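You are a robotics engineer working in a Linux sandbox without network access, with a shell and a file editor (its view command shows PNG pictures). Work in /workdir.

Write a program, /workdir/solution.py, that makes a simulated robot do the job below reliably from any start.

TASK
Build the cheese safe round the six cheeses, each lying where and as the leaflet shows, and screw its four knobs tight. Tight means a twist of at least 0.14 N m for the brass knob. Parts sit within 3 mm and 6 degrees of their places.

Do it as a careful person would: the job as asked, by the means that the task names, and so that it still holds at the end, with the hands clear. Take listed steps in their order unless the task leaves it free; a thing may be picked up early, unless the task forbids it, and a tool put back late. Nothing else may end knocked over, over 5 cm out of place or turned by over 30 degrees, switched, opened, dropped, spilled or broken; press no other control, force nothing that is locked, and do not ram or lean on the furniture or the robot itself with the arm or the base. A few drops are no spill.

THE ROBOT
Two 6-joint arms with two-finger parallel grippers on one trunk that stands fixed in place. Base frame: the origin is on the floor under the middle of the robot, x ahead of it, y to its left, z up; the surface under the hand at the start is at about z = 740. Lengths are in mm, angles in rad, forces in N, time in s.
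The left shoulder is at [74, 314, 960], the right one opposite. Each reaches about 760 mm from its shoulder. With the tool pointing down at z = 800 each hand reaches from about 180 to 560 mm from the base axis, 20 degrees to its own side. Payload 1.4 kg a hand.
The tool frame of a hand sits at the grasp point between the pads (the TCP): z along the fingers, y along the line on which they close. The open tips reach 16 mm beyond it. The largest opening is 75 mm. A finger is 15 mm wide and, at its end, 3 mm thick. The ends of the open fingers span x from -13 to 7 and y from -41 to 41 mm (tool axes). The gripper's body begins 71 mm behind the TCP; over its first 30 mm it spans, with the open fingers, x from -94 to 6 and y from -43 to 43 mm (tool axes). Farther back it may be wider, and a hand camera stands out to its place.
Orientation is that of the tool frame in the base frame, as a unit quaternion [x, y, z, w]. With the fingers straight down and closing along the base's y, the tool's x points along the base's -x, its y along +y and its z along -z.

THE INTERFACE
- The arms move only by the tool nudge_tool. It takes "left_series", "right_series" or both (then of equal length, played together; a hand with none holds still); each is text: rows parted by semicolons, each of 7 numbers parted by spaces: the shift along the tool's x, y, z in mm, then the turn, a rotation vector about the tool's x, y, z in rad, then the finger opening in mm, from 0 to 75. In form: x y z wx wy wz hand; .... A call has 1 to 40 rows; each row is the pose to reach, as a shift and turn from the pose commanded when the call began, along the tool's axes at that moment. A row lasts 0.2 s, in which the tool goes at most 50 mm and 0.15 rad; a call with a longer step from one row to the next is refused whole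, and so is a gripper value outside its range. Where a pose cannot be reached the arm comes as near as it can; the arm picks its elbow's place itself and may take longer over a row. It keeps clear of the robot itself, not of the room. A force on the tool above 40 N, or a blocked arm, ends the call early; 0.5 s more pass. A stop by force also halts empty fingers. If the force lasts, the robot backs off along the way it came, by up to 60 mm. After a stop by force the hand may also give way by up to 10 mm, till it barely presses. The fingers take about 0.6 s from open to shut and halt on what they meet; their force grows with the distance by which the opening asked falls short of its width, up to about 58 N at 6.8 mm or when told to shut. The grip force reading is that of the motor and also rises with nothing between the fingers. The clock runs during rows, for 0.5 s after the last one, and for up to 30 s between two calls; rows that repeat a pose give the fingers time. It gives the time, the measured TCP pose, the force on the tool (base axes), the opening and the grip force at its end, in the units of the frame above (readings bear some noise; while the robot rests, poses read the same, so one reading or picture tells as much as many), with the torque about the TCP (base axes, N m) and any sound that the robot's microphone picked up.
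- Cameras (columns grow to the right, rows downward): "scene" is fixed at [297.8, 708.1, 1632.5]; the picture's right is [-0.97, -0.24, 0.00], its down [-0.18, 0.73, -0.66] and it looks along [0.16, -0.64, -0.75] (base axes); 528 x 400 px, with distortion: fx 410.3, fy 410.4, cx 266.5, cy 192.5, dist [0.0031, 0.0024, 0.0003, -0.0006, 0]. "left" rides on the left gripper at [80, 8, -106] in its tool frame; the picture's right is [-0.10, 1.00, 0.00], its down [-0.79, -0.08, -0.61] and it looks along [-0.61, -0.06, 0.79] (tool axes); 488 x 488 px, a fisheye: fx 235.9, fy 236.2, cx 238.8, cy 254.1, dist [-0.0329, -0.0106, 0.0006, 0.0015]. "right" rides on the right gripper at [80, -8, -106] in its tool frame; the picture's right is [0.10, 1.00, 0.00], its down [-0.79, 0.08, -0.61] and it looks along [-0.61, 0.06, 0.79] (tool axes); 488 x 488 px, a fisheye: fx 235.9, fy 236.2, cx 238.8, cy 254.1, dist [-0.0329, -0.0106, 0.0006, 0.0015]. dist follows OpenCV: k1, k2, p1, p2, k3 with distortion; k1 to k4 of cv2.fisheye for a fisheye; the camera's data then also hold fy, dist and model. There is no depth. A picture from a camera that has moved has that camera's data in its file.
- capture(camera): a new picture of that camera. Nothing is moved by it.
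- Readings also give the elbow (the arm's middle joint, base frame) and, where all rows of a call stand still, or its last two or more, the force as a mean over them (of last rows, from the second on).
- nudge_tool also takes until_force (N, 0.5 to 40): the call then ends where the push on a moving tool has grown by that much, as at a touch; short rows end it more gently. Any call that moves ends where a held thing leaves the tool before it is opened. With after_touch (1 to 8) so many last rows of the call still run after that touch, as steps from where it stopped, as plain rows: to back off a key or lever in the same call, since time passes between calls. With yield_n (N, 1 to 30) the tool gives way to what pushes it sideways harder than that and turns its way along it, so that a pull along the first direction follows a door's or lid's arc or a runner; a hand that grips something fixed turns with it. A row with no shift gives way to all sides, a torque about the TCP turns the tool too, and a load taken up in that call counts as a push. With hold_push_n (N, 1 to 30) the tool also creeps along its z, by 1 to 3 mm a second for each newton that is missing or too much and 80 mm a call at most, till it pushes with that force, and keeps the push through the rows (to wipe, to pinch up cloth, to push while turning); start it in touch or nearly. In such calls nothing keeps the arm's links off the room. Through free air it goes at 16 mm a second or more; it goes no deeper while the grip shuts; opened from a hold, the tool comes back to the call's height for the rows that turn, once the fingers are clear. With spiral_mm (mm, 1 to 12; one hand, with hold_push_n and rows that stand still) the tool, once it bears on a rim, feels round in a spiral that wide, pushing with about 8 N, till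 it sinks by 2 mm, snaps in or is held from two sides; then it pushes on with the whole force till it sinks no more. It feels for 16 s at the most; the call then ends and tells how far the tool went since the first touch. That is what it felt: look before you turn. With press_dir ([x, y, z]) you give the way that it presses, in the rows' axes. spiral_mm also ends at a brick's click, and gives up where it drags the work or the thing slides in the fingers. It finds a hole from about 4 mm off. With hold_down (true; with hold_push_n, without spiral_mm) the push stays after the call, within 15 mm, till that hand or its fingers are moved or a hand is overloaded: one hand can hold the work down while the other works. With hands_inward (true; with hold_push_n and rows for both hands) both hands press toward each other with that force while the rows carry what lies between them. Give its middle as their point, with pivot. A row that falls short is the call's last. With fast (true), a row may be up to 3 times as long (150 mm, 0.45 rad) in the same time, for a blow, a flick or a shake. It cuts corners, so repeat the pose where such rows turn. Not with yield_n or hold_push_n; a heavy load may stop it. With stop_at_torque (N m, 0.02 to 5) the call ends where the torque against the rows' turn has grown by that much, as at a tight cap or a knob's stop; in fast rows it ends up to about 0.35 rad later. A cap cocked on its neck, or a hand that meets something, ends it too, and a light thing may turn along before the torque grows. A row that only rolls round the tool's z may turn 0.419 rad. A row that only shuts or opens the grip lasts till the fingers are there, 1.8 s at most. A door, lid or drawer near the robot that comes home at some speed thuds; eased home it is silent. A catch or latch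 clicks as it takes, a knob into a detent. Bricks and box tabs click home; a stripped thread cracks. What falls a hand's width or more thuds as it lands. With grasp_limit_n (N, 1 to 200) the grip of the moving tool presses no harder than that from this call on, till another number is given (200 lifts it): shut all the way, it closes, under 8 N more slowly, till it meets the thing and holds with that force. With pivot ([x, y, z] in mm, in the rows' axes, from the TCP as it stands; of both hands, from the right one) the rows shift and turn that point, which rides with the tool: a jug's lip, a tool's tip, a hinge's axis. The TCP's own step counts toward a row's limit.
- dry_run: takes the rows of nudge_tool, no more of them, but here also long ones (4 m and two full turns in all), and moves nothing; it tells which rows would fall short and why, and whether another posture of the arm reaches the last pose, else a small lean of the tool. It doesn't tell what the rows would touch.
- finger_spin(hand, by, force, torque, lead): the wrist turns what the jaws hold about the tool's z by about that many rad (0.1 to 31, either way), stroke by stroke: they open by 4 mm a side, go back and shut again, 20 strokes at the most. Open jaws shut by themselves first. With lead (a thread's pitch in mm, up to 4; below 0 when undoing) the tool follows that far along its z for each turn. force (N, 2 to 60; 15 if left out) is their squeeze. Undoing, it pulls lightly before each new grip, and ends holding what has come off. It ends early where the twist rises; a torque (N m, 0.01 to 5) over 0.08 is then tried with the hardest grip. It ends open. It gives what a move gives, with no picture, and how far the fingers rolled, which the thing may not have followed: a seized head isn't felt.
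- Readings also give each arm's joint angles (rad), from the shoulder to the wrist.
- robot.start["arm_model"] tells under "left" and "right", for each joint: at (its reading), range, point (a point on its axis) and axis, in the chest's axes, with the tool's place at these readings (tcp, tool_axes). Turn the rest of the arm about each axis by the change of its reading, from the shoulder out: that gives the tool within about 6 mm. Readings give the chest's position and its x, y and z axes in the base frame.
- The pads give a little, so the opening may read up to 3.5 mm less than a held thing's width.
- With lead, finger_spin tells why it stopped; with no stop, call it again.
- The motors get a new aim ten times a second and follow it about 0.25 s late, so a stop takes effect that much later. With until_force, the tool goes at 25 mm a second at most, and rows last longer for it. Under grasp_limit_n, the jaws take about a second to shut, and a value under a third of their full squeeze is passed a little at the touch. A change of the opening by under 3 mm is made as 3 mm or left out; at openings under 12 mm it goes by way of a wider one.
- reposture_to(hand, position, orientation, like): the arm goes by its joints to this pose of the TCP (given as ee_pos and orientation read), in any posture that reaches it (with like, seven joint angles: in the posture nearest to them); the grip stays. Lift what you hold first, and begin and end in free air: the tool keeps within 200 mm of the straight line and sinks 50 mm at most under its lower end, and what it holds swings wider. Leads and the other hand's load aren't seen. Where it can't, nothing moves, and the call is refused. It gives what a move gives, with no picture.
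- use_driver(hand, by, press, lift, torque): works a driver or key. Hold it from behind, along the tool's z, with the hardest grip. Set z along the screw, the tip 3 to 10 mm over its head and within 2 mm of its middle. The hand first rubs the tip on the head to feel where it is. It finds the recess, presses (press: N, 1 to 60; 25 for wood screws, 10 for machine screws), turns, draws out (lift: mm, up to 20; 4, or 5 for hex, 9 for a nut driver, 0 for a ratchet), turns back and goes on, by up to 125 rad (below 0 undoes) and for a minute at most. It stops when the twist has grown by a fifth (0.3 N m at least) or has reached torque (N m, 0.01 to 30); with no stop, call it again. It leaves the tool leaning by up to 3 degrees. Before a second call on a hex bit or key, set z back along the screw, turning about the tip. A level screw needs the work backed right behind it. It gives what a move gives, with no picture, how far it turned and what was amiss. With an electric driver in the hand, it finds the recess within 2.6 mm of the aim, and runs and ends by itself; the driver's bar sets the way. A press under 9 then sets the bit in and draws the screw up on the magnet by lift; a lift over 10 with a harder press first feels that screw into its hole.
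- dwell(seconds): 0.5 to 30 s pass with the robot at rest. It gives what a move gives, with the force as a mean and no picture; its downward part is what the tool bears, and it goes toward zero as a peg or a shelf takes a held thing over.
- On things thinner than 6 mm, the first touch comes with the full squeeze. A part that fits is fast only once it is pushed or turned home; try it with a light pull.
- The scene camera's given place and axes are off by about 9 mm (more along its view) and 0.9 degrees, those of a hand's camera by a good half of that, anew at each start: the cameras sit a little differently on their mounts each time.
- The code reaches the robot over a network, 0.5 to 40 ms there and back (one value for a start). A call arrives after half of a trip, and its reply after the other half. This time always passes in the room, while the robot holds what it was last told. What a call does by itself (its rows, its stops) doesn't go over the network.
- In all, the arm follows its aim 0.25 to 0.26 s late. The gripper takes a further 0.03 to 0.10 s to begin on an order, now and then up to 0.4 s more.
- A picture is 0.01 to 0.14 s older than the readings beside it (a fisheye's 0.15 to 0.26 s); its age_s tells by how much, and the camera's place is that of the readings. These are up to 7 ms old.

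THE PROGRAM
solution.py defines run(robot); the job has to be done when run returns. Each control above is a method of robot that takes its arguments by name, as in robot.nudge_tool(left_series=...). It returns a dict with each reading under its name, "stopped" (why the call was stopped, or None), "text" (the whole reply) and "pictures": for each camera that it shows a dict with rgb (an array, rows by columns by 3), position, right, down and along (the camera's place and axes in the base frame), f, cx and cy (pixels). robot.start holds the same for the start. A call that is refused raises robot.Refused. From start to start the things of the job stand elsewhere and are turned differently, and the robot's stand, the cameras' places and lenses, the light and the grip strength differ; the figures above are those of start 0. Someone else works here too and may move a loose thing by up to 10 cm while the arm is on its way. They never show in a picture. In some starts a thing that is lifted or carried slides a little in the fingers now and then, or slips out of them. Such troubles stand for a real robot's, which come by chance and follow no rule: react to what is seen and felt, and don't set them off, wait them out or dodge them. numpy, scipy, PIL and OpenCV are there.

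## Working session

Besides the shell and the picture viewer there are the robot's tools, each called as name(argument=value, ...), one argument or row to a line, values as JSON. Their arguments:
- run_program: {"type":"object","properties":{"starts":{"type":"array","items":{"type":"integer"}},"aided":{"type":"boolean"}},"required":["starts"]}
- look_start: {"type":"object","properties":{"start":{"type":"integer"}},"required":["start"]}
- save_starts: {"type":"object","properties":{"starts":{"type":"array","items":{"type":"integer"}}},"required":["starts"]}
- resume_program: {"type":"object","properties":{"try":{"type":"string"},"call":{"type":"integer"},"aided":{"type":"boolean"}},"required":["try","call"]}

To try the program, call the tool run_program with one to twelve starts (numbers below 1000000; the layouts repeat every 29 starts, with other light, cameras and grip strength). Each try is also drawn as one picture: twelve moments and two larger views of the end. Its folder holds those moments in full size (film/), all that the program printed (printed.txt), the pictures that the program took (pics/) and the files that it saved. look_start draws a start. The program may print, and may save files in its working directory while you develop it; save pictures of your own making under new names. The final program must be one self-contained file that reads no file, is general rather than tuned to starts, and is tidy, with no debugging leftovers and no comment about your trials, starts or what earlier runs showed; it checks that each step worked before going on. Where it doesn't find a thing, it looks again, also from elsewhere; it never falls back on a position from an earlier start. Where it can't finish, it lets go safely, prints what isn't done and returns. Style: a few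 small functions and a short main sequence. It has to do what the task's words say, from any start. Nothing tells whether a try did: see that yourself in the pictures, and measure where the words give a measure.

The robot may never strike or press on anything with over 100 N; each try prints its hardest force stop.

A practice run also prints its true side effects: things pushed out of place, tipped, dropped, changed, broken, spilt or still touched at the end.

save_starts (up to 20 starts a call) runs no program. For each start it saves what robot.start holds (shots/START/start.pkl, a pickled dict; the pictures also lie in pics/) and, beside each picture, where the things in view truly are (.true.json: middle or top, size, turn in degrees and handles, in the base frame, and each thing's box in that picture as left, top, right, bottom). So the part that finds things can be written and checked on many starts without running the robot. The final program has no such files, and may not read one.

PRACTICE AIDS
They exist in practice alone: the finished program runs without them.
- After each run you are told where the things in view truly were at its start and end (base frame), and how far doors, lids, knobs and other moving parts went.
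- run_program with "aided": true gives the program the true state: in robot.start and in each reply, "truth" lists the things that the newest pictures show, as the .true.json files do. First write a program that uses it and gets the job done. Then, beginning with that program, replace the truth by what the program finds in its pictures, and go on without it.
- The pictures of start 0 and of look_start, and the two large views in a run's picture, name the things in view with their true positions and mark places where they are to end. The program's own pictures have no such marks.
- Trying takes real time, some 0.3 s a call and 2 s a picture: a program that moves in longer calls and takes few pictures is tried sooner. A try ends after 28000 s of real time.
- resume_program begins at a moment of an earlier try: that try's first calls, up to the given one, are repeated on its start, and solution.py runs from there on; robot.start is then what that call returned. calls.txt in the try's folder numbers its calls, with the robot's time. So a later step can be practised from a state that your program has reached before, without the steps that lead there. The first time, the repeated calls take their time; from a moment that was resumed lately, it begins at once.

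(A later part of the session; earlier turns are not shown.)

```bash
cd /workdir && cat src/g_job.py
```

```text
# ---------------------------------------------------------------- the work place

VIEWS = (((420, 60, 1070), -9, 30, 0), ((400, 170, 1020), -50, 25, 10), ((340, 60, 990), 14, 8, -8),
         ((330, 330, 1010), 6, 10, 0), ((440, 380, 1010), -6, 32, 0), ((390, 430, 1000), -75, 15, 20))
SPOTS = [(x, y, TABLE) for x in (270, 480, 680) for y in (-100, 150, -350, 400)]
CHEESES = ("pyramid", "white", "yellow", "heart", "log", "square")
SMALL = CHEESES + ("knob",)
PANELS = ("short", "long")


class Job:
    """The arms, the things, and the room round them."""

    def __init__(self, robot):
        self.belief = Belief()
        self.arms = self.left, self.right = [Arm(robot, self.belief, hand) for hand in SIDE]
        kinds = ("base", "roof", "shelf", "post rack", "panel rack", *CHEESES) + ("knob", "post") * 4 + PANELS * 2
        self.things = self.belief.things = [Frame(self.belief, kind) for kind in kinds]
        self.base, self.roof, self.shelf, post_rack, self.rack = self.things[:5]
        for post, x in zip(self.all("post"), (-75, -25, 25, 75)):
            post.put(post_rack, flat(x, 0, POST_RACK_TOP), spread(0.5, 0.5, 0.5, 0.7, 0.7, 2))
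        for panel, y in zip(self.all("short") + self.all("long"), (-57, -19, 19, 57)):
            panel.put(self.rack, flat(0, y, 6), spread(3, 0.5, 0.5, 1, 0.2, 0.3))
        self.table = self.fixed = self.site = None

    def all(self, *kinds):
        return [t for t in self.things if t.kind in kinds]

    def on_table(self):
        return [t for t in self.things if t.known and t.parent is None]

    def missing(self):
        return [t for t in self.things if not t.known]

    def map_room(self, table):
        """Notes where the table is, and keeps the hands off the leaflet, the wall and the robot's own body."""
        x, y = np.moveaxis(GRID, 2, 0)
        tall = (~table & (x > np.percentile(x[table], 35))) | (np.hypot(x - 65, np.abs(y) - 300) < 85)
        top = np.where(tall, 1100, np.where((x < 150) & (np.abs(y) < 450), 915, TABLE))
        self.table, self.fixed = table, np.int16(np.kron(top, np.ones((int(CELL),) * 2)))

    def terrain(self, *without):
        standing = [t for t in self.belief.bodies() if t in self.things and t.parent not in self.arms]
        return Terrain(self.fixed, [t for t in standing if t not in without])

    def go(self, arm, T):
        arm.follow(route(arm, T, self.terrain()))

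    def park(self, arm):
        if gap(arm.pose(), parking(arm))[0] > 30:
            self.go(arm, parking(arm))

    def make_way(self, arm):
        self.park(self.right if arm is self.left else self.left)

    def catch_up(self):
        """Sets the arms' models back to the present after work on older pictures."""
        for arm in self.arms:
            arm.read(arm.reply)


def parking(arm):
    return pose((300, 500 * arm.side, 1010), tool_frame(0.5 * arm.side, 0.2))


# ---------------------------------------------------------------- looking

def sweep(arm, T):
    """Goes to a pose high over the table."""
    arm.follow(np.linspace(ik(arm.side, arm.aim), arm.joints_for(T), 20))


def overview(arm):
    for (x, y, z), yaw, tilt, lean in VIEWS:
        sweep(arm, pose((x, y * arm.side - 40, z), tool_frame(yaw * arm.side * DEG, tilt * DEG, lean * arm.side * DEG)))
        yield arm.look()
    sweep(arm, parking(arm))


def survey(job):
    """Photographs the table with both hands, calibrates them on the base, and finds the things."""
    sweep(job.left, parking(job.left))
    right, left = list(overview(job.right)), list(overview(job.left))
    for own in (right, left):
        best_fit(own[0].recall(), own[0].arm.parts, 12, 0.8)
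        find([job.base], own[:1], sigma=lying(30, 8))
        note(np.array([best_fit(picture.recall(), picture.arm.parts + [job.base], 8) for picture in own]))
    note(np.array([best_fit(picture.recall(), [job.base], 8) for picture in right]))
    for kinds, least in ((("roof", "shelf"), 0.5), (("post rack",), 0.5), (("panel rack",), 0.5), (SMALL, 0.62), (SMALL, 0.55)):
        missing = [t for t in job.missing() if t.kind in kinds]
        if missing:
            find(missing, right + left, least)
    job.map_room(Overhead(right + left).table_top(job.on_table()))
    job.catch_up()
    note("MISSING", [t.kind for t in job.missing()])


def view(job, spot, count, far=217):
    """Moves the handier arm to look at a spot from several sides, and gives that arm at each."""
    tools = np.array([pose(spot, tool_frame(yaw * DEG, tilt * DEG)) @ pose((-24, 0, -far))
                      for yaw in range(0, 360, 20) for tilt in range(-15, 46, 15)])
    terrain, eyes = job.terrain(), tools[:, :3] @ (80, 0, -106, 1)
    slant = np.linalg.norm(unit(eyes - spot)[:, :2], axis=1)
    arm, cost = min(((arm, awkwardness(arm, tools, 75, 0, terrain) + 2 * slant) for arm in job.arms), key=lambda option: option[1].min())
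    job.make_way(arm)
    for _ in range(count):
        if np.isfinite(cost.min()):
            job.go(arm, tools[cost.argmin()])
            cost += 2 * np.exp(-np.sum((eyes - eyes[cost.argmin()]) ** 2, 1) / 150 ** 2)
            yield arm


def search(job):
    """Looks for the missing things: where they were last, and then all over the table."""
    last = [(*t.pose()[:2, 3], TABLE) for t in job.missing() if t.pose()[2, 3] > 0]
    for spot in last + SPOTS:
        if job.missing():
            note("SEARCH", [t.kind for t in job.missing()], np.array(spot))
            pictures = []
            for arm in view(job, spot, 2):
                pictures.append(arm.look())
                fit(pictures[-1], arm.parts + job.on_table())
            if pictures:
                find(job.missing(), pictures, 0.5, table=job.table)
                job.catch_up()
    if job.missing():
        raise Trouble("the %s is nowhere to be seen" % job.missing()[0].kind)


def observe(arm, thing, *others):
    """Fits the things to a new picture, allowing that the first has shifted; tells how well that one matched."""
    picture, belief, bodies = arm.look(), arm.belief, [thing, *others, *arm.parts]
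    loose = thing.parent if "rack" in str(getattr(thing.parent, "kind", "")) else thing
    sigma, jolts = lying(6, 4), np.random.default_rng(0).normal(size=(7, 6)) * np.c_[[0, 1, 1, 1, 2, 2, 2]]
    if thing is arm.held:
        sigma, jolts = spread(4, 0.3, 4, 0.5, 5, 0.5), np.outer([0, 1.5, -1.5, 3, -3, 5, -5], [0, 0, 0, 0, 1, 0])
    mean, cov, results = belief.mean, belief.cov, []
    for jolt in (None, *jolts):
        if not results or max(result[0] for result in results) < (0.68 if len(results) < 4 else 0.52):
            belief.mean, belief.cov, start = mean, cov, 0 * mean
            if results:
                loose.loosen(sigma * np.maximum(1, np.abs(jolt)))
                start[loose.index] = jolt * sigma
            scores = fit(picture, bodies, 9 if results else 7, jolt=start)
            results.append((overall([scores.get(thing, (0, 0))]) - 0.08 * bool(results), belief.mean, belief.cov, len(results), scores))
    match, belief.mean, belief.cov, width, scores = max(results, key=lambda result: result[0])
    snap(picture, bodies)
    note("  see", arm.hand, *["%s %.2f/%d" % (t.kind, *v) for t, v in scores.items()], "WIDE%d %.2f" % (width, results[0][0]) if width else "")
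    return match


# ---------------------------------------------------------------- choosing how to move a thing

Move = namedtuple("Move", "cost arm grasp goal")
TURNS = {"knob": 12, "white": 12, "yellow": 12, "square": 4, "pyramid": 4, "heart": 1, "post": 1}
LIFT = {"post": 24, "short": 21, "long": 21}
DROP = {"post": 30, "short": 120, "long": 120, "shelf": 50, "roof": 32, "knob": 22}
FORCE = {"post": 40, "short": 25, "long": 25, "shelf": 30, "roof": 45, "knob": 42}
GENTLE = 3.5
PADS = pose(10 * EZ, rot(-35 * DEG * EY))  # what a held thing turns about; z is the camera's line of sight
DETOUR = 9.0  # what it costs to set a thing down on the way and take it anew


def alike(kind, T):
    """All poses in which a thing looks the same as in this one."""
    n = TURNS.get(kind, 2)
    return np.array([T @ flat(0, 0, 0, 2 * np.pi * k / n) for k in range(n)])


def taking(arm, kind, T, terrain=None):
    grasps = GRASPS[kind]
    return grasps.cost + awkwardness(arm, T[..., None, :, :] @ grasps.pick, grasps.width + 2 * FINGER_GAP, LIFT.get(kind, 10), terrain)


def leaving(arm, kind, goals, g=slice(None), terrain=None, rise=None):
    return awkwardness(arm, goals @ GRASPS[kind].held[g], GRASPS[kind].width[g] + 6, rise or DROP.get(kind, 35), terrain)


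def plan_move(job, thing, goals, penalty=0.0, rise=None):
    """The easiest arm, grasp and goal by which to move a thing in one go."""
    terrain, best = job.terrain(thing), Move(np.inf, None, None, None)
    for arm in job.arms:
        take = taking(arm, thing.kind, thing.pose(), terrain)
        usable = np.flatnonzero(np.isfinite(take))
        before = take[usable] + np.reshape(penalty, (-1, 1)) + np.zeros((len(goals), 1))
        bound = before + leaving(arm, thing.kind, goals[:, None], usable, rise=rise)
        for chunk in np.array_split(np.argsort(bound, None), bound.size // 100 + 1):
            k, u = np.unravel_index(chunk, bound.shape) if bound.size else ([], [])
            if not len(k) or bound[k[0], u[0]] + 0.4 > best.cost or np.isinf(bound[k[0], u[0]]):
                break
            cost = before[k, u] + leaving(arm, thing.kind, goals[k], usable[u], terrain, rise)
            if cost.min() < best.cost:
                best = Move(cost.min(), arm, usable[u[cost.argmin()]], goals[k[cost.argmin()]])
    return best


def distances(mask):
    """How far each cell of the grid lies inside a mask."""
    return cv2.distanceTransform(np.uint8(mask), cv2.DIST_L2, 3) * CELL


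def stopovers(job, thing, goals, keep_free=False):
    """Free places on the table for a thing, and what it would cost to go on from each to one of its goals."""
    kind, radius = thing.kind, np.linalg.norm(thing.shape.cloud[:, :2], axis=1).max()
    edge, room = distances(job.table) - radius, distances(~(covered([t for t in job.on_table() if t is not thing]) | keep_free)) - radius
    spots = np.argwhere(((edge > 20) & (room > (15 if kind in SMALL else 4)))[::7, ::7] & (GRID[::7, ::7, 0] < 640)) * 7
    spots = spots[np.argsort(np.linalg.norm(GRID[tuple(spots.T)] - (thing.pose()[:2, 3] + goals[0, :2, 3]) / 2, axis=1))]
    spots = spots[:480:1 + min(len(spots), 479) // 160]
    if not len(spots):
        raise Trouble("there is no room on the table for the " + kind)
    yaws = [0] if TURNS.get(kind) == 12 else np.arange(0, 2 * np.pi / TURNS.get(kind, 2) - 0.1, np.pi / 6)
    stops = np.array([flat(*GRID[i, j], TABLE + TENON * (kind == "post"), yaw) for i, j in spots for yaw in yaws])
    terrain = job.terrain(thing)
    onward = np.min([(taking(arm, kind, stops) + np.min([leaving(arm, kind, goal, terrain=terrain) for goal in goals], 0)).min(1)
                     for arm in job.arms], 0)
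    cost = np.minimum(onward, 50) + np.repeat(60 / np.clip(room[tuple(spots.T)], 20, 60), len(yaws))
    cost += np.linalg.norm(stops[:, :2, 3] - goals[0, :2, 3], axis=1) / 300
    stops = np.array([alike(kind, T) for T in stops])
    return stops.reshape(-1, 4, 4), np.repeat(cost, stops.shape[1])


# ---------------------------------------------------------------- taking and leaving

def hover(job, arm, thing, g):
    """Brings the open fingers over a thing, and takes a close look at it."""
    grasps, root = GRASPS[thing.kind], thing if thing.parent in (None, job.base) else thing.parent
    arm.opening = grasps.width[g] + 2 * FINGER_GAP
    back = max(35, thing.shape.high[2] - grasps.pick[g, 2, 3] + 32)
    for _ in range(3):
        before = thing.pose()
        job.go(arm, retreat(arm, before @ grasps.pick[g], back))
        root.loosen(lying(2, 2))
        if thing.kind in PANELS:
            thing.loosen(spread(1.5, 0.3, 0, 2, 0, 0))
        if observe(arm, thing, *[t for t in root.with_riders() if t is not thing]) < 0.36:
            root.known, root.parent = False, None
            raise Trouble("the %s is not where it was" % thing.kind)
        note("  moved", brief(inv(before) @ thing.pose()))
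        if gap(before, thing.pose())[0] < 9:
            break


def pick(job, move, thing):
    """Takes a thing up. A panel is held loosely till it has left its slot and swung into line."""
    if move.arm is None:
        raise Trouble("the %s is out of reach" % thing.kind)
    arm, g, grasps, force = move.arm, move.grasp, GRASPS[thing.kind], FORCE.get(thing.kind, GENTLE)
    note("PICK", thing.kind, move.cost, arm.hand, g, "tilt", np.arccos(-grasps.pick[g][2, 2]) / DEG, "w", grasps.width[g], brief(thing.pose())[:2], "->", brief(move.goal))
    job.make_way(arm)
    hover(job, arm, thing, g)
    before, racked = thing.pose(), thing.parent is job.rack
    arm.line(before @ grasps.pick[g])
    arm.settle(before @ grasps.pick[g])
    off = inv(arm.pose()) @ before @ grasps.pick[g]
    note("  at grasp", brief(off), "lag", arm.lag())
    arm.grip(1.5 if thing.kind in PANELS else force)
    note("  grip", arm.width, arm.reply[arm.hand + "_grip_force"])
    if not 0.6 * grasps.width[g] - 2 < arm.width < grasps.width[g] + 6:
        raise Trouble("the fingers missed the " + thing.kind)
    slip = twist(np.array([off[0, 3], 0, off[2, 3], 0, rotvec(off[:3, :3])[1], 0]))
    sigma = spread(1.2, 0.5, 0.25, 1, 1.5, 1) if thing.kind in SMALL else spread(1.5, 0.5, 1.5, 1, 2, 1)
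    arm.held = thing.put(arm, slip @ inv(grasps.held[g]), sigma, PADS)
    low, swing = arm.pose(), (thing.pose() - before)[:3, 3] * (1, 1, 0)
    arm.line(shifted(low, LIFT.get(thing.kind, 8) * EZ), 6)
    if racked and observe(arm, *job.rack.with_riders()) < 0.4:
        arm.line(low, 6)
        arm.held, arm.blocked = None, arm.blocked + [low]
        thing.put(job.rack, inv(job.rack.pose()) @ before, spread(3, 0.5, 0.5, 1, 0.2, 0.3))
        raise Trouble("the rack came up with the panel")
    arm.line(retreat(arm, shifted(low, LIFT.get(thing.kind, 8) * EZ - swing), 25), grasp_limit_n=force)
    observe(arm, thing)
    note("  in hand", job.belief.mean[thing.index] / spread(1, 1, 1, 1, 1, 1), "lag", arm.lag(), arm.width, arm.reply[arm.hand + "_grip_force"])
    return arm


def holding(arm, goal, height=0.0):
    """The tool pose that holds the thing in the hand at some height over its goal."""
    return shifted(goal, height * EZ) @ inv(arm.held.local())


def check_hold(arm, *others):
    """Looks at the held thing, which may have slid in the fingers, and at what it is to be set on."""
    arm.held.loosen(spread(0.4, 0.1, 0.1 if arm.held.kind in SMALL else 0.4, 0.1, 0.4, 0.1))
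    return observe(arm, arm.held, *others)


def release(arm, parent, local, sigma):
    """Lets go of a thing that has come to rest about at this pose, draws the hand back and looks at it."""
    thing, arm.held = arm.held, None
    thing.put(parent, local, sigma)
    arm.open(arm.width + 7)
    arm.line(retreat(arm, arm.pose(), max(35, thing.shape.high[2] - (arm.pose() - thing.pose())[2, 3] + 28)))
    if observe(arm, thing, *[t for t in (parent.with_riders() if parent else []) if t is not thing]) < 0.3:
        thing.put(None, thing.pose(), sigma).known = False
        raise Trouble("the %s is not where it was set" % thing.kind)
    note("  left at", brief(inv(local) @ thing.local()))


def lay(job, arm, parent, local):
    """Sets the held thing down on the table (no parent) or on the base."""
    thing, others = arm.held, parent.with_riders() if parent else []

    def goal():
        return parent.pose() @ local if parent else local
    job.go(arm, holding(arm, goal(), DROP.get(thing.kind, 35) + 12 if parent else 30))
    check_hold(arm, *others)
    arm.line(holding(arm, goal(), 5), 8)
    if parent:
        arm.settle(holding(arm, goal(), 4))
        check_hold(arm, *others)
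    arm.settle(holding(arm, goal(), 2.5), 0.5, 4)
    note("  over", brief(inv(goal()) @ thing.pose()))
    arm.nudge(-3.8 * EZ, step=2)
    T = inv(goal()) @ thing.pose()
    note("  down", brief(T), "lag", arm.lag())
    release(arm, parent, local @ flat(*T[:2, 3], 0, yaw_of(T)), lying(1.2, 2))


def set_aside(job, thing, goals, keep_free=False):
    """Moves a thing to a free spot on the table from which it can go on to one of its goals."""
    move = plan_move(job, thing, *stopovers(job, thing, goals, keep_free), rise=30)
    lay(job, pick(job, move, thing), None, move.goal)


def put_down(job, arm):
    """Frees a hand by setting what it holds on the table."""
    stops, cost = stopovers(job, arm.held, arm.held.pose()[None])
    near = np.argsort(cost + awkwardness(arm, stops @ inv(arm.held.local()), 0, 30))[:400]
    cost = cost[near] + awkwardness(arm, stops[near] @ inv(arm.held.local()), arm.width + 7, 30, job.terrain())
    if np.isinf(cost.min()):
        raise Trouble("there is no place to set down the " + arm.held.kind)
    lay(job, arm, None, stops[near[cost.argmin()]])


def draw_back(job, arm):
    """Takes a hand up into free air, and notes whether it still holds its thing."""
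    if arm.held:
        arm.grip(FORCE.get(arm.held.kind, GENTLE))
    if arm.held and arm.width < 4:
        arm.held.put(None, arm.held.pose(), lying(1, 1)).known, arm.held = False, None
    if not arm.held and arm.opening == 0:
        arm.open(arm.width + 8)
    terrain, cloud = job.terrain(), hand_cloud(arm.width)
    if arm.held:
        cloud = np.vstack([cloud, apply(arm.held.local(), arm.held.shape.cloud)])
    tools = np.array([shifted(arm.pose(), h * EZ) if arm.held else above(arm.pose(), h) for h in range(0, 141, 10)])
    clear = (terrain.clearance(placed(cloud, tools), 8) > 2) | (arm.reach(tools) < 0.03)
    if clear.argmax():
        arm.line(tools[clear.argmax()], 6)


def persist(job, step, *args):
    """Carries out a step; after a trouble, frees the hands, finds what is lost and tries anew."""
    for attempt in range(6):
        try:
            for arm in job.arms if attempt else ():
                draw_back(job, arm)
                if arm.held:
                    put_down(job, arm)
            search(job)
            return step(job, *args)
        except (Trouble, job.left.robot.Refused) as trouble:
            print("Trouble:", trouble)
            note("TROUBLE", trouble)
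    raise Hopeless("a step failed time and again")
```

```bash
cd /workdir && sed -n 1,250p src/h_main.py
```

```text
# ---------------------------------------------------------------- bringing the base and the panels within reach

PLACES = {  # in the base's frame, in the leaflet's order
    "pyramid": [flat(0, 0, BASE_TOP)], "white": [flat(-52, 0, BASE_TOP)], "yellow": [flat(52, 0, BASE_TOP)],
    "shelf": [flat(0, 0, BASE_TOP)], "heart": [flat(-52, 0, BASE_TOP + SHELF_TOP)],
    "log": [flat(0, 0, BASE_TOP + SHELF_TOP)], "square": [flat(52, 0, BASE_TOP + SHELF_TOP)],
    "post": [flat(*corner, BASE_TOP, k * np.pi / 2) for k, corner in enumerate(CORNERS)],
    "short": [flat(x, 0, BASE_TOP, np.pi / 2) for x in (-100, 100)], "long": [flat(0, y, BASE_TOP) for y in (-75, 75)],
    "roof": [flat(0, 0, BASE_TOP + POST_HEIGHT)],
    "knob": [flat(*corner, BASE_TOP + POST_HEIGHT + ROOF_THICK) for corner in CORNERS]}


def least_sum(cost):
    """For costs by thing and place, the least total and the thing that it gives to each place."""
    orders = np.array(list(itertools.permutations(range(len(cost)))))
    totals = cost[orders, np.arange(len(cost))].sum(1)
    return totals.min(0), orders[totals.argmin(0)]


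def building_cost(job, kind, sites):
    """For each site of the base, what it would cost to bring the things of a kind to their places."""
    cost = np.full((len(PLACES[kind]),) * 2 + (len(sites),), 60.0)
    for arm in job.arms:
        take = np.array([taking(arm, kind, thing.pose()) for thing in job.all(kind)])
        leave = np.array([np.min([leaving(arm, kind, (sites @ T)[:, None]) for T in alike(kind, place)[:4]], 0) for place in PLACES[kind]])
        cost = np.minimum(cost, (np.minimum(take, DETOUR + 2 * GRASPS[kind].cost)[:, None, None] + leave).min(-1))
    return least_sum(cost)[0]


def least_distance(distance, thing, poses):
    """The least value of a map along a thing's outline, for each pose."""
    outline = thing.shape.cloud[thing.shape.cloud[:, 2] < 1][::2]
    return distance[cells(placed(outline, poses))].min(-1)


def room_for(job, thing):
    """How far each cell of the grid lies from the large things round a thing that is to slide."""
    return distances(~covered([t for t in job.on_table() if t is not thing and t.kind not in SMALL]))


def in_the_way(room, thing, goals):
    """Whether a thing would come too near to another as it slides to each goal."""
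    ways = np.array([[between(thing.pose(), goal, t) for t in np.linspace(0.15, 1, 7)] for goal in goals])
    return least_distance(room, thing, ways).min(1) < np.clip(least_distance(room, thing, thing.pose()) - 3, 2, 9)


def choose_site(job):
    """Where on the table the safe is easiest to build; the base's present pose, unless another is clearly better."""
    base, start, room = job.base, job.base.pose(), room_for(job, job.base)
    sites = np.array([flat(x, y, TABLE, turn * DEG) for x in range(330, 560, 12) for y in range(-220, 130, 15)
                      for turn in np.arange(-45, 46, 15) + 15 * round(yaw_of(start) / DEG / 15)])
    sites = sites[(least_distance(distances(job.table), base, sites) > 5) & (least_distance(room, base, sites) > 15)]
    sites = np.array([start, *sites])
    cost = 100.0 * in_the_way(room, base, sites) + 60 / np.maximum(least_distance(room, base, sites), 1)
    cost[1:] += [4 + np.dot(gap(start, site), (0.01, 3)) for site in sites[1:]]
    cost += sum(building_cost(job, kind, sites) for kind in ("post", *PANELS))
    for place in PLACES["knob"]:
        cost += np.min([600 / np.maximum(stroke_angles(arm, sites @ place).max(-1), 10) for arm in job.arms], 0)
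    note("site", brief(start), cost[0], "->", brief(sites[cost.argmin()]), cost.min(), len(sites))
    return sites[cost.argmin()]


def pinch_wall(job, arm, thing, g):
    """Sinks one finger into a socket or slot, and pinches the wall beside it."""
    grasps = GRASPS[thing.kind]
    hover(job, arm, thing, g)
    arm.line(shifted(thing.pose() @ grasps.pick[g], 15 * EZ))
    observe(arm, *thing.with_riders())
    arm.settle(shifted(thing.pose() @ grasps.pick[g], 12 * EZ), 0.5, 4)
    arm.nudge(-14.5 * EZ, step=3)
    note("  in socket", *arm.miss(thing.pose() @ grasps.pick[g]), arm.lag())
    if arm.miss(thing.pose() @ grasps.pick[g])[0][2] < -4:
        raise Trouble("a finger missed its hole in the " + thing.kind)
    for force in (6, 60 if thing is job.base else 25):
        arm.grip(force)
    note("  grip", arm.width, arm.lag())
    if abs(arm.width - grasps.width[g]) > 4:
        raise Trouble("the fingers missed the wall of the " + thing.kind)


def slide(job, thing, walls, goal):
    """Slides a thing over the table; each hand pinches one of its walls and bears down a little."""
    for arm, g in walls.items():
        pinch_wall(job, arm, thing, g)
    holds, start = {arm: inv(thing.pose()) @ arm.pose() for arm in walls}, thing.pose()
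    way = [shifted(between(start, goal, t), -2.5 * EZ) for t in eased(int(max(gap(start, goal) / np.r_[9, 0.03])) + 3)]
    try:
        play({arm: [arm.aim_for(T @ hold) for T in way] for arm, hold in holds.items()})
        for _ in range(4):
            misses = {arm: arm.miss(goal @ hold)[0] * (1, 1, 0) for arm, hold in holds.items()}
            note("  pulled", *misses.values(), *[arm.lag() for arm in holds], *[arm.width for arm in holds])
            if np.abs([*misses.values()]).max() > 3:
                play({arm: [shifted(arm.aim, miss * t) for t in eased(4)] for arm, miss in misses.items()})
        play({arm: [between(arm.aim, fk(arm.side, arm.q), t) for t in eased(3)] for arm in holds})
    finally:
        poses = [arm.pose() @ inv(hold) for arm, hold in holds.items()]
        T = between(poses[0], poses[-1], 0.5)
        thing.put(None, flat(*T[:2, 3], TABLE, yaw_of(T)), lying(4, 2))
    for arm, g in walls.items():
        arm.open(GRASPS[thing.kind].width[g] + 6)
        arm.line(retreat(arm, shifted(arm.pose(), 10 * EZ), 40))
        observe(arm, *thing.with_riders())
    note("  slid to", brief(thing.pose()), brief(goal))


def plan_pull(job, site):
    """A wall for each hand, and the pose up to which they can pull the base toward its site."""
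    grasps, terrain = GRASPS["base"], job.terrain(job.base, *job.all(*SMALL))
    way = np.array([between(job.base.pose(), site, t) for t in np.linspace(0, 1, 6)])
    tools = way[:, None] @ grasps.pick
    left, right = (np.maximum.accumulate(awkwardness(arm, tools, 22, 12, terrain) + grasps.cost) for arm in job.arms)
    for k in range(len(way) - 1, 0, -1):
        cost = left[k][:, None] + right[k]
        for pair in zip(*np.unravel_index(np.argsort(cost, None)[:np.isfinite(cost).sum()], cost.shape)):
            balls = [np.array([arm_balls(arm, arm.joints_for(tools[n, g])) for n in (0, k)]) for arm, g in zip(job.arms, pair)]
            if np.linalg.norm(balls[0][:, None] - balls[1][:, :, None], axis=3).min() > 125:
                note("PULL", k, pair, cost[pair])
                return dict(zip(job.arms, pair)), way[k]
    return plan_tow(job, site, terrain)


def plan_tow(job, site, terrain):
    """A short pull by one hand, which can only draw the base toward the socket that it holds."""
    grasps, start = GRASPS["base"], job.base.pose()
    goals = np.array([start @ pose(45 * unit(apply(tool, 12 * EZ) * (1, 1, 0))) for tool in grasps.pick])
    cost = np.array([sum(awkwardness(arm, T @ grasps.pick, 22, 12, terrain) for T in (start, goals)) for arm in job.arms])
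    cost += grasps.cost + np.linalg.norm((goals - site)[:, :2, 3], axis=1) / 5
    cost[:, in_the_way(room_for(job, job.base), job.base, goals)] = np.inf
    k, g = np.unravel_index(cost.argmin(), cost.shape)
    if np.isinf(cost[k, g]):
        raise Trouble("the base is out of reach")
    note("PULL tow", k, g, cost[k, g])
    return {job.arms[k]: g}, goals[g]


def lanes(job, thing, walls, goals):
    """What a sliding thing and the hands on it sweep, with a margin; and the part of that which they draw near to."""
    way = np.array([between(A, B, t) for A, B in zip([thing.pose(), *goals], goals) for t in np.linspace(0, 1, 10)])
    swept = np.any([covered([thing], T) for T in way], 0)
    hands = placed(hand_cloud(22), way[:10, None] @ GRASPS[thing.kind].pick[list(walls.values())]).reshape(-1, 3)
    swept[cells(hands[hands[:, 2] < TABLE + 52])] = True
    near = distances(~swept)
    return near < 24, near < np.minimum(15, distances(~covered([thing])) - 3)


def goals_of(job, kind):
    return np.concatenate([alike(kind, job.site @ place) for place in PLACES[kind]])


def make_room(job, thing):
    """Sets neighbours of a thing aside, if they leave the hands no way to it."""
    def far(other):
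        return other.shape.distance(apply(inv(other.pose()), thing.pose()[None, :3, 3]))[0]
    near = sorted((t for t in job.all(*PLACES) if t is not thing and t.parent is not job.base), key=far)[:5]
    for blockers in itertools.chain(*(itertools.combinations(near, n) for n in range(4))):
        terrain = job.terrain(thing, *blockers)
        if any(np.isfinite(taking(arm, thing.kind, thing.pose(), terrain)).any() for arm in job.arms):
            for other in blockers:
                set_aside(job, other, goals_of(job, other.kind), np.linalg.norm(GRID - thing.pose()[:2, 3], axis=2) < 200)
            return


def clear_away(job, thing, lane, way):
    if thing.parent is None and (covered([thing]) & way).any():
        make_room(job, thing)
        set_aside(job, thing, goals_of(job, thing.kind), lane)


def clear_and_slide(job, thing, walls, *goals):
    """Clears the small things from the way through all the goals, and slides a thing to the first."""
    for small in sorted(job.all(*SMALL), key=lambda t: t.pose()[0, 3]):
        persist(job, clear_away, small, *lanes(job, thing, walls, goals))
    checkpoint(job, "cleared")
    for arm in job.arms:
        job.park(arm)
    slide(job, thing, walls, goals[0])


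def pull_base(job):
    """Pulls the base toward where the arms reach all round it; tells whether it was there already."""
    job.site = choose_site(job)
    if gap(job.site, job.base.pose())[0] == 0:
        return True
    clear_and_slide(job, job.base, *plan_pull(job, job.site), job.site)
    return False


def turn_rack(job, home):
    """Slides the panel rack a little from its first place, if that makes its last panels easier to take."""
    rack, arm, start = job.rack, job.left, job.rack.pose()
    poses = np.array([start] + [shifted(home @ flat(0, 0, 0, turn * DEG), rot(way * DEG * EZ) @ (far, 0, 0))
                                for far in (15, 32) for way in range(90, 271, 30) for turn in range(-21, 22, 7)])
    cost = sum(np.minimum(taking(arm, t.kind, poses @ t.local()).min(1), 30) for t in rack.with_riders() if t is not rack)
    cost[1:] += 3 + 100 * in_the_way(room_for(job, rack), rack, poses[1:])
    terrain = job.terrain(rack, *job.all(*SMALL))
    holds = taking(arm, rack.kind, start, terrain) + np.array([taking(arm, rack.kind, T) for T in poses])
    cost[1:] += 0.1 * holds.min(1)[1:]
    note("RACK", cost[0], cost.min(), brief(inv(home) @ poses[cost.argmin()]))
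    if cost.argmin():
        clear_and_slide(job, rack, {arm: holds[cost.argmin()].argmin()}, poses[cost.argmin()])


# ---------------------------------------------------------------- building

DEPTH = {"post": TENON, "short": POST_HEIGHT, "long": POST_HEIGHT, "roof": STUD, "knob": STUD - ROOF_THICK}
PLAY = {"post": spread(0.8, 0.8, 0.3, 0.6, 0.6, 2), "short": spread(1, 0.6, 0.3, 0.5, 0.2, 0.5),
        "long": spread(1, 0.6, 0.3, 0.5, 0.2, 0.4), "roof": lying(1, 0.5), "knob": spread(1, 1, 1, 1, 1, 0)}
THREAD = 6.0  # how high a knob sits on its stud before it is turned
PROBES = [(0, 0), (0, 0)] + [r * np.array([np.cos(a), np.sin(a)]) for r, n in ((1.3, 6), (2.6, 10))
                             for a in np.arange(n) * 2 * np.pi / n]


def guides_of(job, kind, local):
    """The posts along which a part slides to its place."""
    reach = {"post": 0, "knob": 20, "roof": 150}.get(kind, 110)
    return [p for p in job.all("post") if p.parent is job.base and np.linalg.norm((p.local() - local)[:2, 3]) < reach]


def mouth(job, local, guides):
    """A place on the base, shifted and turned as the tops of the guiding posts lean."""
    if not guides:
        return job.base.pose() @ local
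    tops = np.array([apply(post.local(), POST_HEIGHT * EZ)[:2] for post in guides])
    there, here = tops @ (1, 1j), (np.sign(tops) * CORNERS[2]) @ (1, 1j)
    turn = np.angle(np.sum((there - there.mean()) * np.conj(here - here.mean())))
    shift = there.mean() - here.mean() * np.exp(1j * turn)
    return job.base.pose() @ flat(shift.real, shift.imag, 0, turn) @ local


def waiting_place(job, arm, goal):
    """A place over a goal from which the camera sees it, and where the held part can't meet the shelf or a stud."""
    kind, tool = arm.held.kind, holding(arm, goal)
    asides = {"post": [8 * unit((goal - job.base.pose())[:3, 3] * (1, 1, 0))], "knob": [0 * EZ],
              "roof": [far * unit(tool[:3, 0] * (1, 1, 0)) for far in (80, 40, 0)]}.get(kind, [18 * goal[:3, 1], -18 * goal[:3, 1]])
    places = np.array([shifted(goal, aside + (DEPTH[kind] + 16) * EZ) for aside in asides])
    return places[np.minimum(arm.reach(places @ inv(arm.held.local())), 0.06 if kind == "roof" else 1).argmax()]


def enter(job, arm, local):
    """Feels the held part into the mouth of its socket, grooves or holes, with a look at each try."""
    thing, depth, guides = arm.held, DEPTH[arm.held.kind], guides_of(job, arm.held.kind, local)
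    goal, others = mouth(job, local, guides), job.base.with_riders()
    job.go(arm, holding(arm, waiting_place(job, arm, goal)))
    for post in guides:
        post.loosen(0.5 * PLAY["post"])
    check_hold(arm, *others)
    note("  over", brief(inv(mouth(job, local, guides)) @ thing.pose()))
    if thing is job.roof or thing.kind in PANELS:
```

```bash
cd /workdir && sed -n 251,480p src/h_main.py; cat src/x2.py src/x_log.py
```

```text
        arm.line(holding(arm, mouth(job, local, guides), depth + 14))
    arm.line(holding(arm, mouth(job, local, guides), depth + 4), 8)
    check_hold(arm, *others)
    for x, y in PROBES:
        arm.settle(holding(arm, shifted(mouth(job, local, guides), (x, y, 0)), depth + 2.5), 0.5)
        note("  try", x, y, brief(inv(mouth(job, local, guides)) @ thing.pose()))
        arm.nudge(-8.5 * EZ, step=2)
        lag = arm.lag()
        check_hold(arm, *others)
        note("   ->", brief(inv(mouth(job, local, guides)) @ thing.pose()), lag)
        if (thing.pose() - job.base.pose() @ local)[2, 3] < depth - 3.8:
            return
        arm.nudge(8.5 * EZ)
    raise Trouble("the %s won't go in" % thing.kind)


def plug(job, arm, local):
    """Puts the held part into its place and lowers it till it bears."""
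    thing, rest = arm.held, THREAD * (arm.held.kind == "knob")
    enter(job, arm, local)
    goal = shifted(job.base.pose() @ local, rest * EZ)
    for n in range(13):
        height = (thing.pose() - goal)[2, 3]
        if height > 10 and arm.lag()[2] > -5:
            arm.line(holding(arm, goal, max(height - (12 if n == 0 else 35), 4)), 7)
            if n == 0 and thing.kind in PANELS and (check_hold(arm, *job.base.with_riders()) < 0.45 or gap(thing.pose(), goal)[1] > 3 * DEG):
                raise Trouble("a corner of the panel has missed its groove")
        elif height > -1.5 and arm.lag()[2] > (-2.5 if height < 2 else -7):
            arm.nudge(-2.5 * EZ)
    check_hold(arm, *job.base.with_riders())
    note("  home", brief(inv(goal) @ thing.pose()), arm.lag())
    if (thing.pose() - goal)[2, 3] > 3:
        raise Trouble("the %s sticks on its way down" % thing.kind)
    release(arm, job.base, shifted(local, rest * EZ), PLAY[thing.kind])


def sits(job, thing, place, slack=0.0):
    """Whether a thing is in a place; what is plugged in is held there by its fit."""
    if not thing.known or thing.parent is not job.base:
        return False
    shift, turn = min((gap(thing.local(), T) for T in alike(thing.kind, place)), key=lambda miss: miss[1])
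    return shift < 12 if thing.kind in DEPTH else shift < 1.7 + slack and (turn < (3.5 + slack) * DEG or TURNS.get(thing.kind) == 12)


def left_to_do(job, kind, slack=0.0):
    """The things of a kind that are not in a place, and the places that are not filled."""
    return ([t for t in job.all(kind) if not any(sits(job, t, T, slack) for T in PLACES[kind])],
            [T for T in PLACES[kind] if not any(sits(job, t, T, slack) for t in job.all(kind))])


def next_move(job, kind):
    """Pairs the things of a kind with their places, and tells which to move first, where to and how."""
    things, places = left_to_do(job, kind)
    moves = [[plan_move(job, thing, alike(kind, job.base.pose() @ T)) for T in places] for thing in things]
    order = least_sum(np.minimum([[move.cost for move in row] for row in moves], DETOUR + 3))[1]

    def urgency(option):
        thing, place, move = option
        near, far = (np.linalg.norm(T[:2, 3] - (60, 300)) for T in (thing.pose(), job.base.pose() @ place))
        return (near if kind in PANELS else 1000 * (move.cost > DETOUR + 3) - far) - 2000 * (thing.parent is None)
    return min(((things[i], places[j], moves[i][j]) for j, i in enumerate(order)), key=urgency)


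def install(job, kind):
    """Brings one more thing of a kind to its place; by way of the table, if no grasp suits both ends."""
    thing, place, move = next_move(job, kind)
    if move.arm is None:
        make_room(job, thing)
        move = plan_move(job, thing, alike(kind, job.base.pose() @ place))
    for detours in range(2):
        if move.cost > (DETOUR + 3 if thing.parent is not job.base and not detours else 40):
            set_aside(job, thing, alike(kind, job.base.pose() @ place))
            move = plan_move(job, thing, alike(kind, job.base.pose() @ place))
    local = min(alike(kind, place), key=lambda T: gap(job.base.pose() @ T, move.goal)[1]) if move.arm else None
    arm = pick(job, move, thing)
    for attempt in range(2):
        try:
            return plug(job, arm, local) if kind in DEPTH else lay(job, arm, job.base, local)
        except Trouble as trouble:
            note("trouble", trouble)
            draw_back(job, arm)
            if attempt or not arm.held:
                raise


def inspect(job, kinds):
    """Measures from above, from two sides, where the things of these kinds lie."""
    for thing in job.all(*kinds):
        thing.loosen(lying(1.5, 2))
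    for arm in view(job, apply(job.base.pose(), PLACES[kinds[0]][0][2, 3] * EZ), 2, 150):
        observe(arm, *job.base.with_riders())
    note("  inspected", *[(t.kind, brief(t.local())[[0, 1, 5]]) for t in job.all(*kinds)])


def place_all(job, kinds):
    """Brings all things of these kinds to their places, and sets right what has come to lie askew."""
    count = len(job.all(*kinds))
    for moves in range(count + 7):
        def undone():
            return [kind for kind in kinds if left_to_do(job, kind, 0.25 * max(moves - count - 1, 0))[0]]
        if not undone() and kinds[0] in CHEESES:
            persist(job, inspect, kinds)
        if not undone():
            return
        persist(job, install, undone()[0])
    raise Hopeless("the %s won't sit in its place" % undone()[0])


# ---------------------------------------------------------------- the knobs

STROKES = np.array([[pinch((0, 0, 13), yaw, tilt) for yaw in range(360, -360, -10)] for tilt in range(-20, 41, 10)])
TIGHT = 0.19  # N m, with a margin over the 0.14 asked for


def can_turn(arm, tools):
    return np.minimum(arm.reach(tools), arm.reach(above(tools, 30)) + 0.05) > 0.1


def stroke_angles(arm, places):
    """For each tilt of the hand, the longest stroke round a knob in degrees, less a little for the tilt."""
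    free, run, longest = can_turn(arm, places[..., None, None, :, :] @ STROKES), 0, 0
    for k in range(free.shape[-1]):
        run = (run + 10) * free[..., k]
        longest = np.maximum(longest, run)
    return np.minimum(longest - 10, 220) - np.abs(np.arange(-20, 41, 10))


def plan_stroke(job, place):
    """The arm and the run of tool poses that turn a knob farthest in one stroke."""
    arm = max(job.arms, key=lambda arm: stroke_angles(arm, place).max())
    tools = place @ STROKES[stroke_angles(arm, place).argmax()]
    stops = np.flatnonzero(np.r_[True, ~can_turn(arm, tools), True])
    k = np.diff(stops).argmax()
    if stops[k + 1] - stops[k] < 6:
        raise Trouble("a knob is out of reach")
    return arm, tools[stops[k]:stops[k + 1] - 1]


def wrench(arm, path):
    """Turns the knob on slowly with a full grip, and tells the twist that it bears."""
    arm.grip(55)
    play({arm: [fk(arm.side, q) for q in np.linspace(path[0], path[1], 4)]})
    twists = []
    for k in (1, 2, 3):
        arm.follow(path[k:k + 2], 0.5)
        twists.append(arm.reply[arm.hand + "_moment"][2])
    return twists


def screw(job, knob):
    """Screws a knob down stroke by stroke till it is tight; the pads slip before the thread could strip."""
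    seat = min(PLACES["knob"], key=lambda T: gap(T, knob.local())[0])
    arm, tools = plan_stroke(job, flat(*knob.pose()[:2, 3], (job.base.pose() @ seat)[2, 3]))
    note("SCREW", arm.hand, len(tools) * 10 - 10, np.arccos(-tools[0][2, 2]) / DEG)
    job.make_way(arm)
    arm.opening, before = 33.0, knob.pose()
    for T in (tools[-1], tools[0]):
        job.go(arm, retreat(arm, T, 30))
        observe(arm, knob, *[t for t in job.base.with_riders() if t is not knob])
    path = np.array([arm.joints_for(T) for T in shifted(tools, (knob.pose() - before)[:3, 3] * (1, 1, 0))])
    arm.glide(fk(arm.side, path[0]))
    for stroke in range(int(3600 / (10 * len(path) - 10)) + 2):
        arm.grip(FORCE["knob"])
        if abs(arm.width - 21) > 3:
            raise Trouble("the fingers missed a knob")
        snug = arm.follow(path, 2, stop_at_torque=0.15)
        k = np.linalg.norm(path - arm.q, axis=1).argmin()
        note("  stroke", stroke, k, snug, arm.width, arm.reply[arm.hand + "_moment"][2], arm.lag())
        arm.open(33)
        arm.follow(np.vstack([ik(arm.side, arm.aim), path[k::-1]]), 2)
        if snug:
            twists = wrench(arm, path)
            note("  twists", twists, "after turns", (stroke * (len(path) - 1) + k) / 36)
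            arm.open(33)
            arm.follow(path[4::-1], 2)
            if np.median(twists) > TIGHT:
                knob.put(job.base, flat(*knob.local()[:2, 3], seat[2, 3]), spread(1, 1, 3, 1, 1, 0))
                arm.line(retreat(arm, arm.pose(), 35))
                observe(arm, knob, job.roof)
                note("  knob at", brief(inv(seat) @ knob.local()))
                return
    raise Trouble("a knob doesn't come tight")


# ---------------------------------------------------------------- the job

def bring_base(job):
    for _ in range(5):
        if persist(job, pull_base):
            return


def build(job):
    rack_home = job.rack.pose()
    for kinds in (CHEESES[:3], ["shelf"], CHEESES[3:], ["post"], ["short"], ["long"], ["roof"], ["knob"]):
        if "long" in kinds and any(panel.parent is job.rack for panel in job.all("long")):
            persist(job, turn_rack, rack_home)
        place_all(job, kinds)
        checkpoint(job, kinds[-1])
    for knob in job.all("knob"):
        persist(job, screw, knob)


def stand_clear(job):
    """Sets down what the hands hold and parks them."""
    for arm in job.arms:
        try:
            draw_back(job, arm)
            if arm.held:
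                put_down(job, arm)
            job.park(arm)
        except Trouble as trouble:
            print("The %s hand could not be parked: %s" % (arm.hand, trouble))


def run(robot):
    job = Job(robot)
    survey(job)
    try:
        bring_base(job)
        build(job)
    except Hopeless as trouble:
        print("Not done:", trouble)
    stand_clear(job)
def experiment(robot, job):
    stage = json.load(open("/workdir/tmp/conf.json")).get("load", "ck_none.pkl").split("ck_")[-1][:-4]
    if job is None:
        job = Job(robot); survey(job); checkpoint(job, "survey")
    for arm in job.arms:
        arm.robot = robot; arm.__dict__.setdefault("blocked", []); arm.reply = robot.start if stage != "none" else arm.reply
    job.__dict__.setdefault("rack", job.things[4])
    job.site = job.base.pose()
    try:
        if stage in ("none", "survey", "cleared"):
            bring_base(job); checkpoint(job, "based")
        build(job)
        note("ALL DONE")
    except Hopeless as trouble:
        note("NOT DONE", trouble); checkpoint(job, "failed")
    stand_clear(job)
    for t in job.things:
        if t.parent is job.base: note("final", t.kind, brief(t.local()))


import pickle, time, os, io, json
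class Spy:
    def __init__(s, robot, n=0): s.r, s.start, s.Refused, s.log, s.n = robot, robot.start, robot.Refused, [robot.start], n
    def __getattr__(s, name):
        def call(**kw):
            s.n += 1
            r = getattr(s.r, name)(**kw); k = dict(r, call=name, args=kw, n=s.n)
            k.pop("pictures", None)
            if "t" in r: Spy.t = r["t"]
            if r.get("stopped") or "out of reach" in r.get("text", ""): note("!!", r.get("stopped"), [l for l in r["text"].split("\n") if "reach" in l])
            s.log.append(k); s.last = r; return r
        return call
Spy.t, Spy.robot = 0, None
T0 = time.time()
np.set_printoptions(precision=2, suppress=True, linewidth=200)
def note(*a):
    with open("notes.txt", "a") as f:
        f.write("[%4d %5.0f] " % (Spy.robot.n, Spy.t) + " ".join(str(round(float(x), 2) if isinstance(x, (float, np.floating)) else x) for x in a) + "\n")
Picture.__getstate__ = lambda s: {k: v for k, v in s.__dict__.items() if k != "rgb"}
Picture.__setstate__ = lambda s, d: s.__dict__.update(d, rgb=cv2.GaussianBlur(d["raw"].astype(np.float32), (0, 0), 0.6))
class Dump(pickle.Pickler):
    def persistent_id(s, o):
        if isinstance(o, Spy): return "robot"
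        if isinstance(o, dict) and "left_ee_pos" in o and "pictures" in o: return "start"
        if isinstance(o, Shape): return "shape:" + next(k for k, v in SHAPES.items() if v is o)
        if isinstance(o, type) and globals().get(o.__name__) is o and o.__module__ == Spy.__module__: return "class:" + o.__name__
class Load(pickle.Unpickler):
    def persistent_load(s, k):
        return Spy.robot if k == "robot" else getattr(Spy.robot, "start", None) if k == "start" else SHAPES[k[6:]] if k.startswith("shape:") else globals()[k[6:]]
def checkpoint(job, name):
    import gzip
    with gzip.open("ck_%s.pkl" % name, "wb", 1) as f: Dump(f).dump((Spy.robot.n, job))
    note("CHECKPOINT", name)
def restore(path):
    import gzip
    n, job = Load(gzip.open(path, "rb")).load()
    if Spy.robot: Spy.robot.n = n
    job.map_room(job.table)
    for arm in job.arms:
        if not hasattr(arm, "trim"):
            b = job.belief; arm.trim = b.add((1.5, 1.5, 1.5)); i = np.arange(len(b.mean)); f = arm.foot.index.start
            i[f:f + 3], i[arm.trim] = i[arm.trim].copy(), i[f:f + 3].copy(); b.mean, b.cov = b.mean[i], b.cov[np.ix_(i, i)]
    return job
def snap(picture, bodies):
    os.makedirs("snaps", exist_ok=True)
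    rows = []
    for b, (i, s) in visible_edges(picture, bodies, True).items():
        uv, nrm, J = edge_geometry(picture, b, i); o, w = search_edges(picture, uv, nrm, s, np.full(len(i), .7))
        rows.append((b.kind, uv.astype(np.float32), w.astype(np.float16)))
    pickle.dump((cv2.imencode(".jpg", picture.raw[..., ::-1], [1, 95])[1], rows), open("snaps/%04d.pkl" % Spy.robot.n, "wb"))
def brief(T):
    return np.append(T[:3, 3], rotvec(T[:3, :3]) / DEG).round(1)
def run(robot):
    conf = json.load(open("/workdir/tmp/conf.json"))
    Spy.robot = robot = Spy(robot)
    try:
        job = restore(conf["load"]) if conf.get("load") else None
        experiment(robot, job)
    except Exception:
        import traceback; note(traceback.format_exc())
    finally:
        pickle.dump(robot.log[1:], open("log.pkl", "wb")); note("real time", time.time() - T0, "cpu", time.process_time(), "MB", __import__("resource").getrusage(0).ru_maxrss // 1024)
def print(*a): note("PRINT", *a) if not str(a[0]).startswith("Trouble") else 0
```

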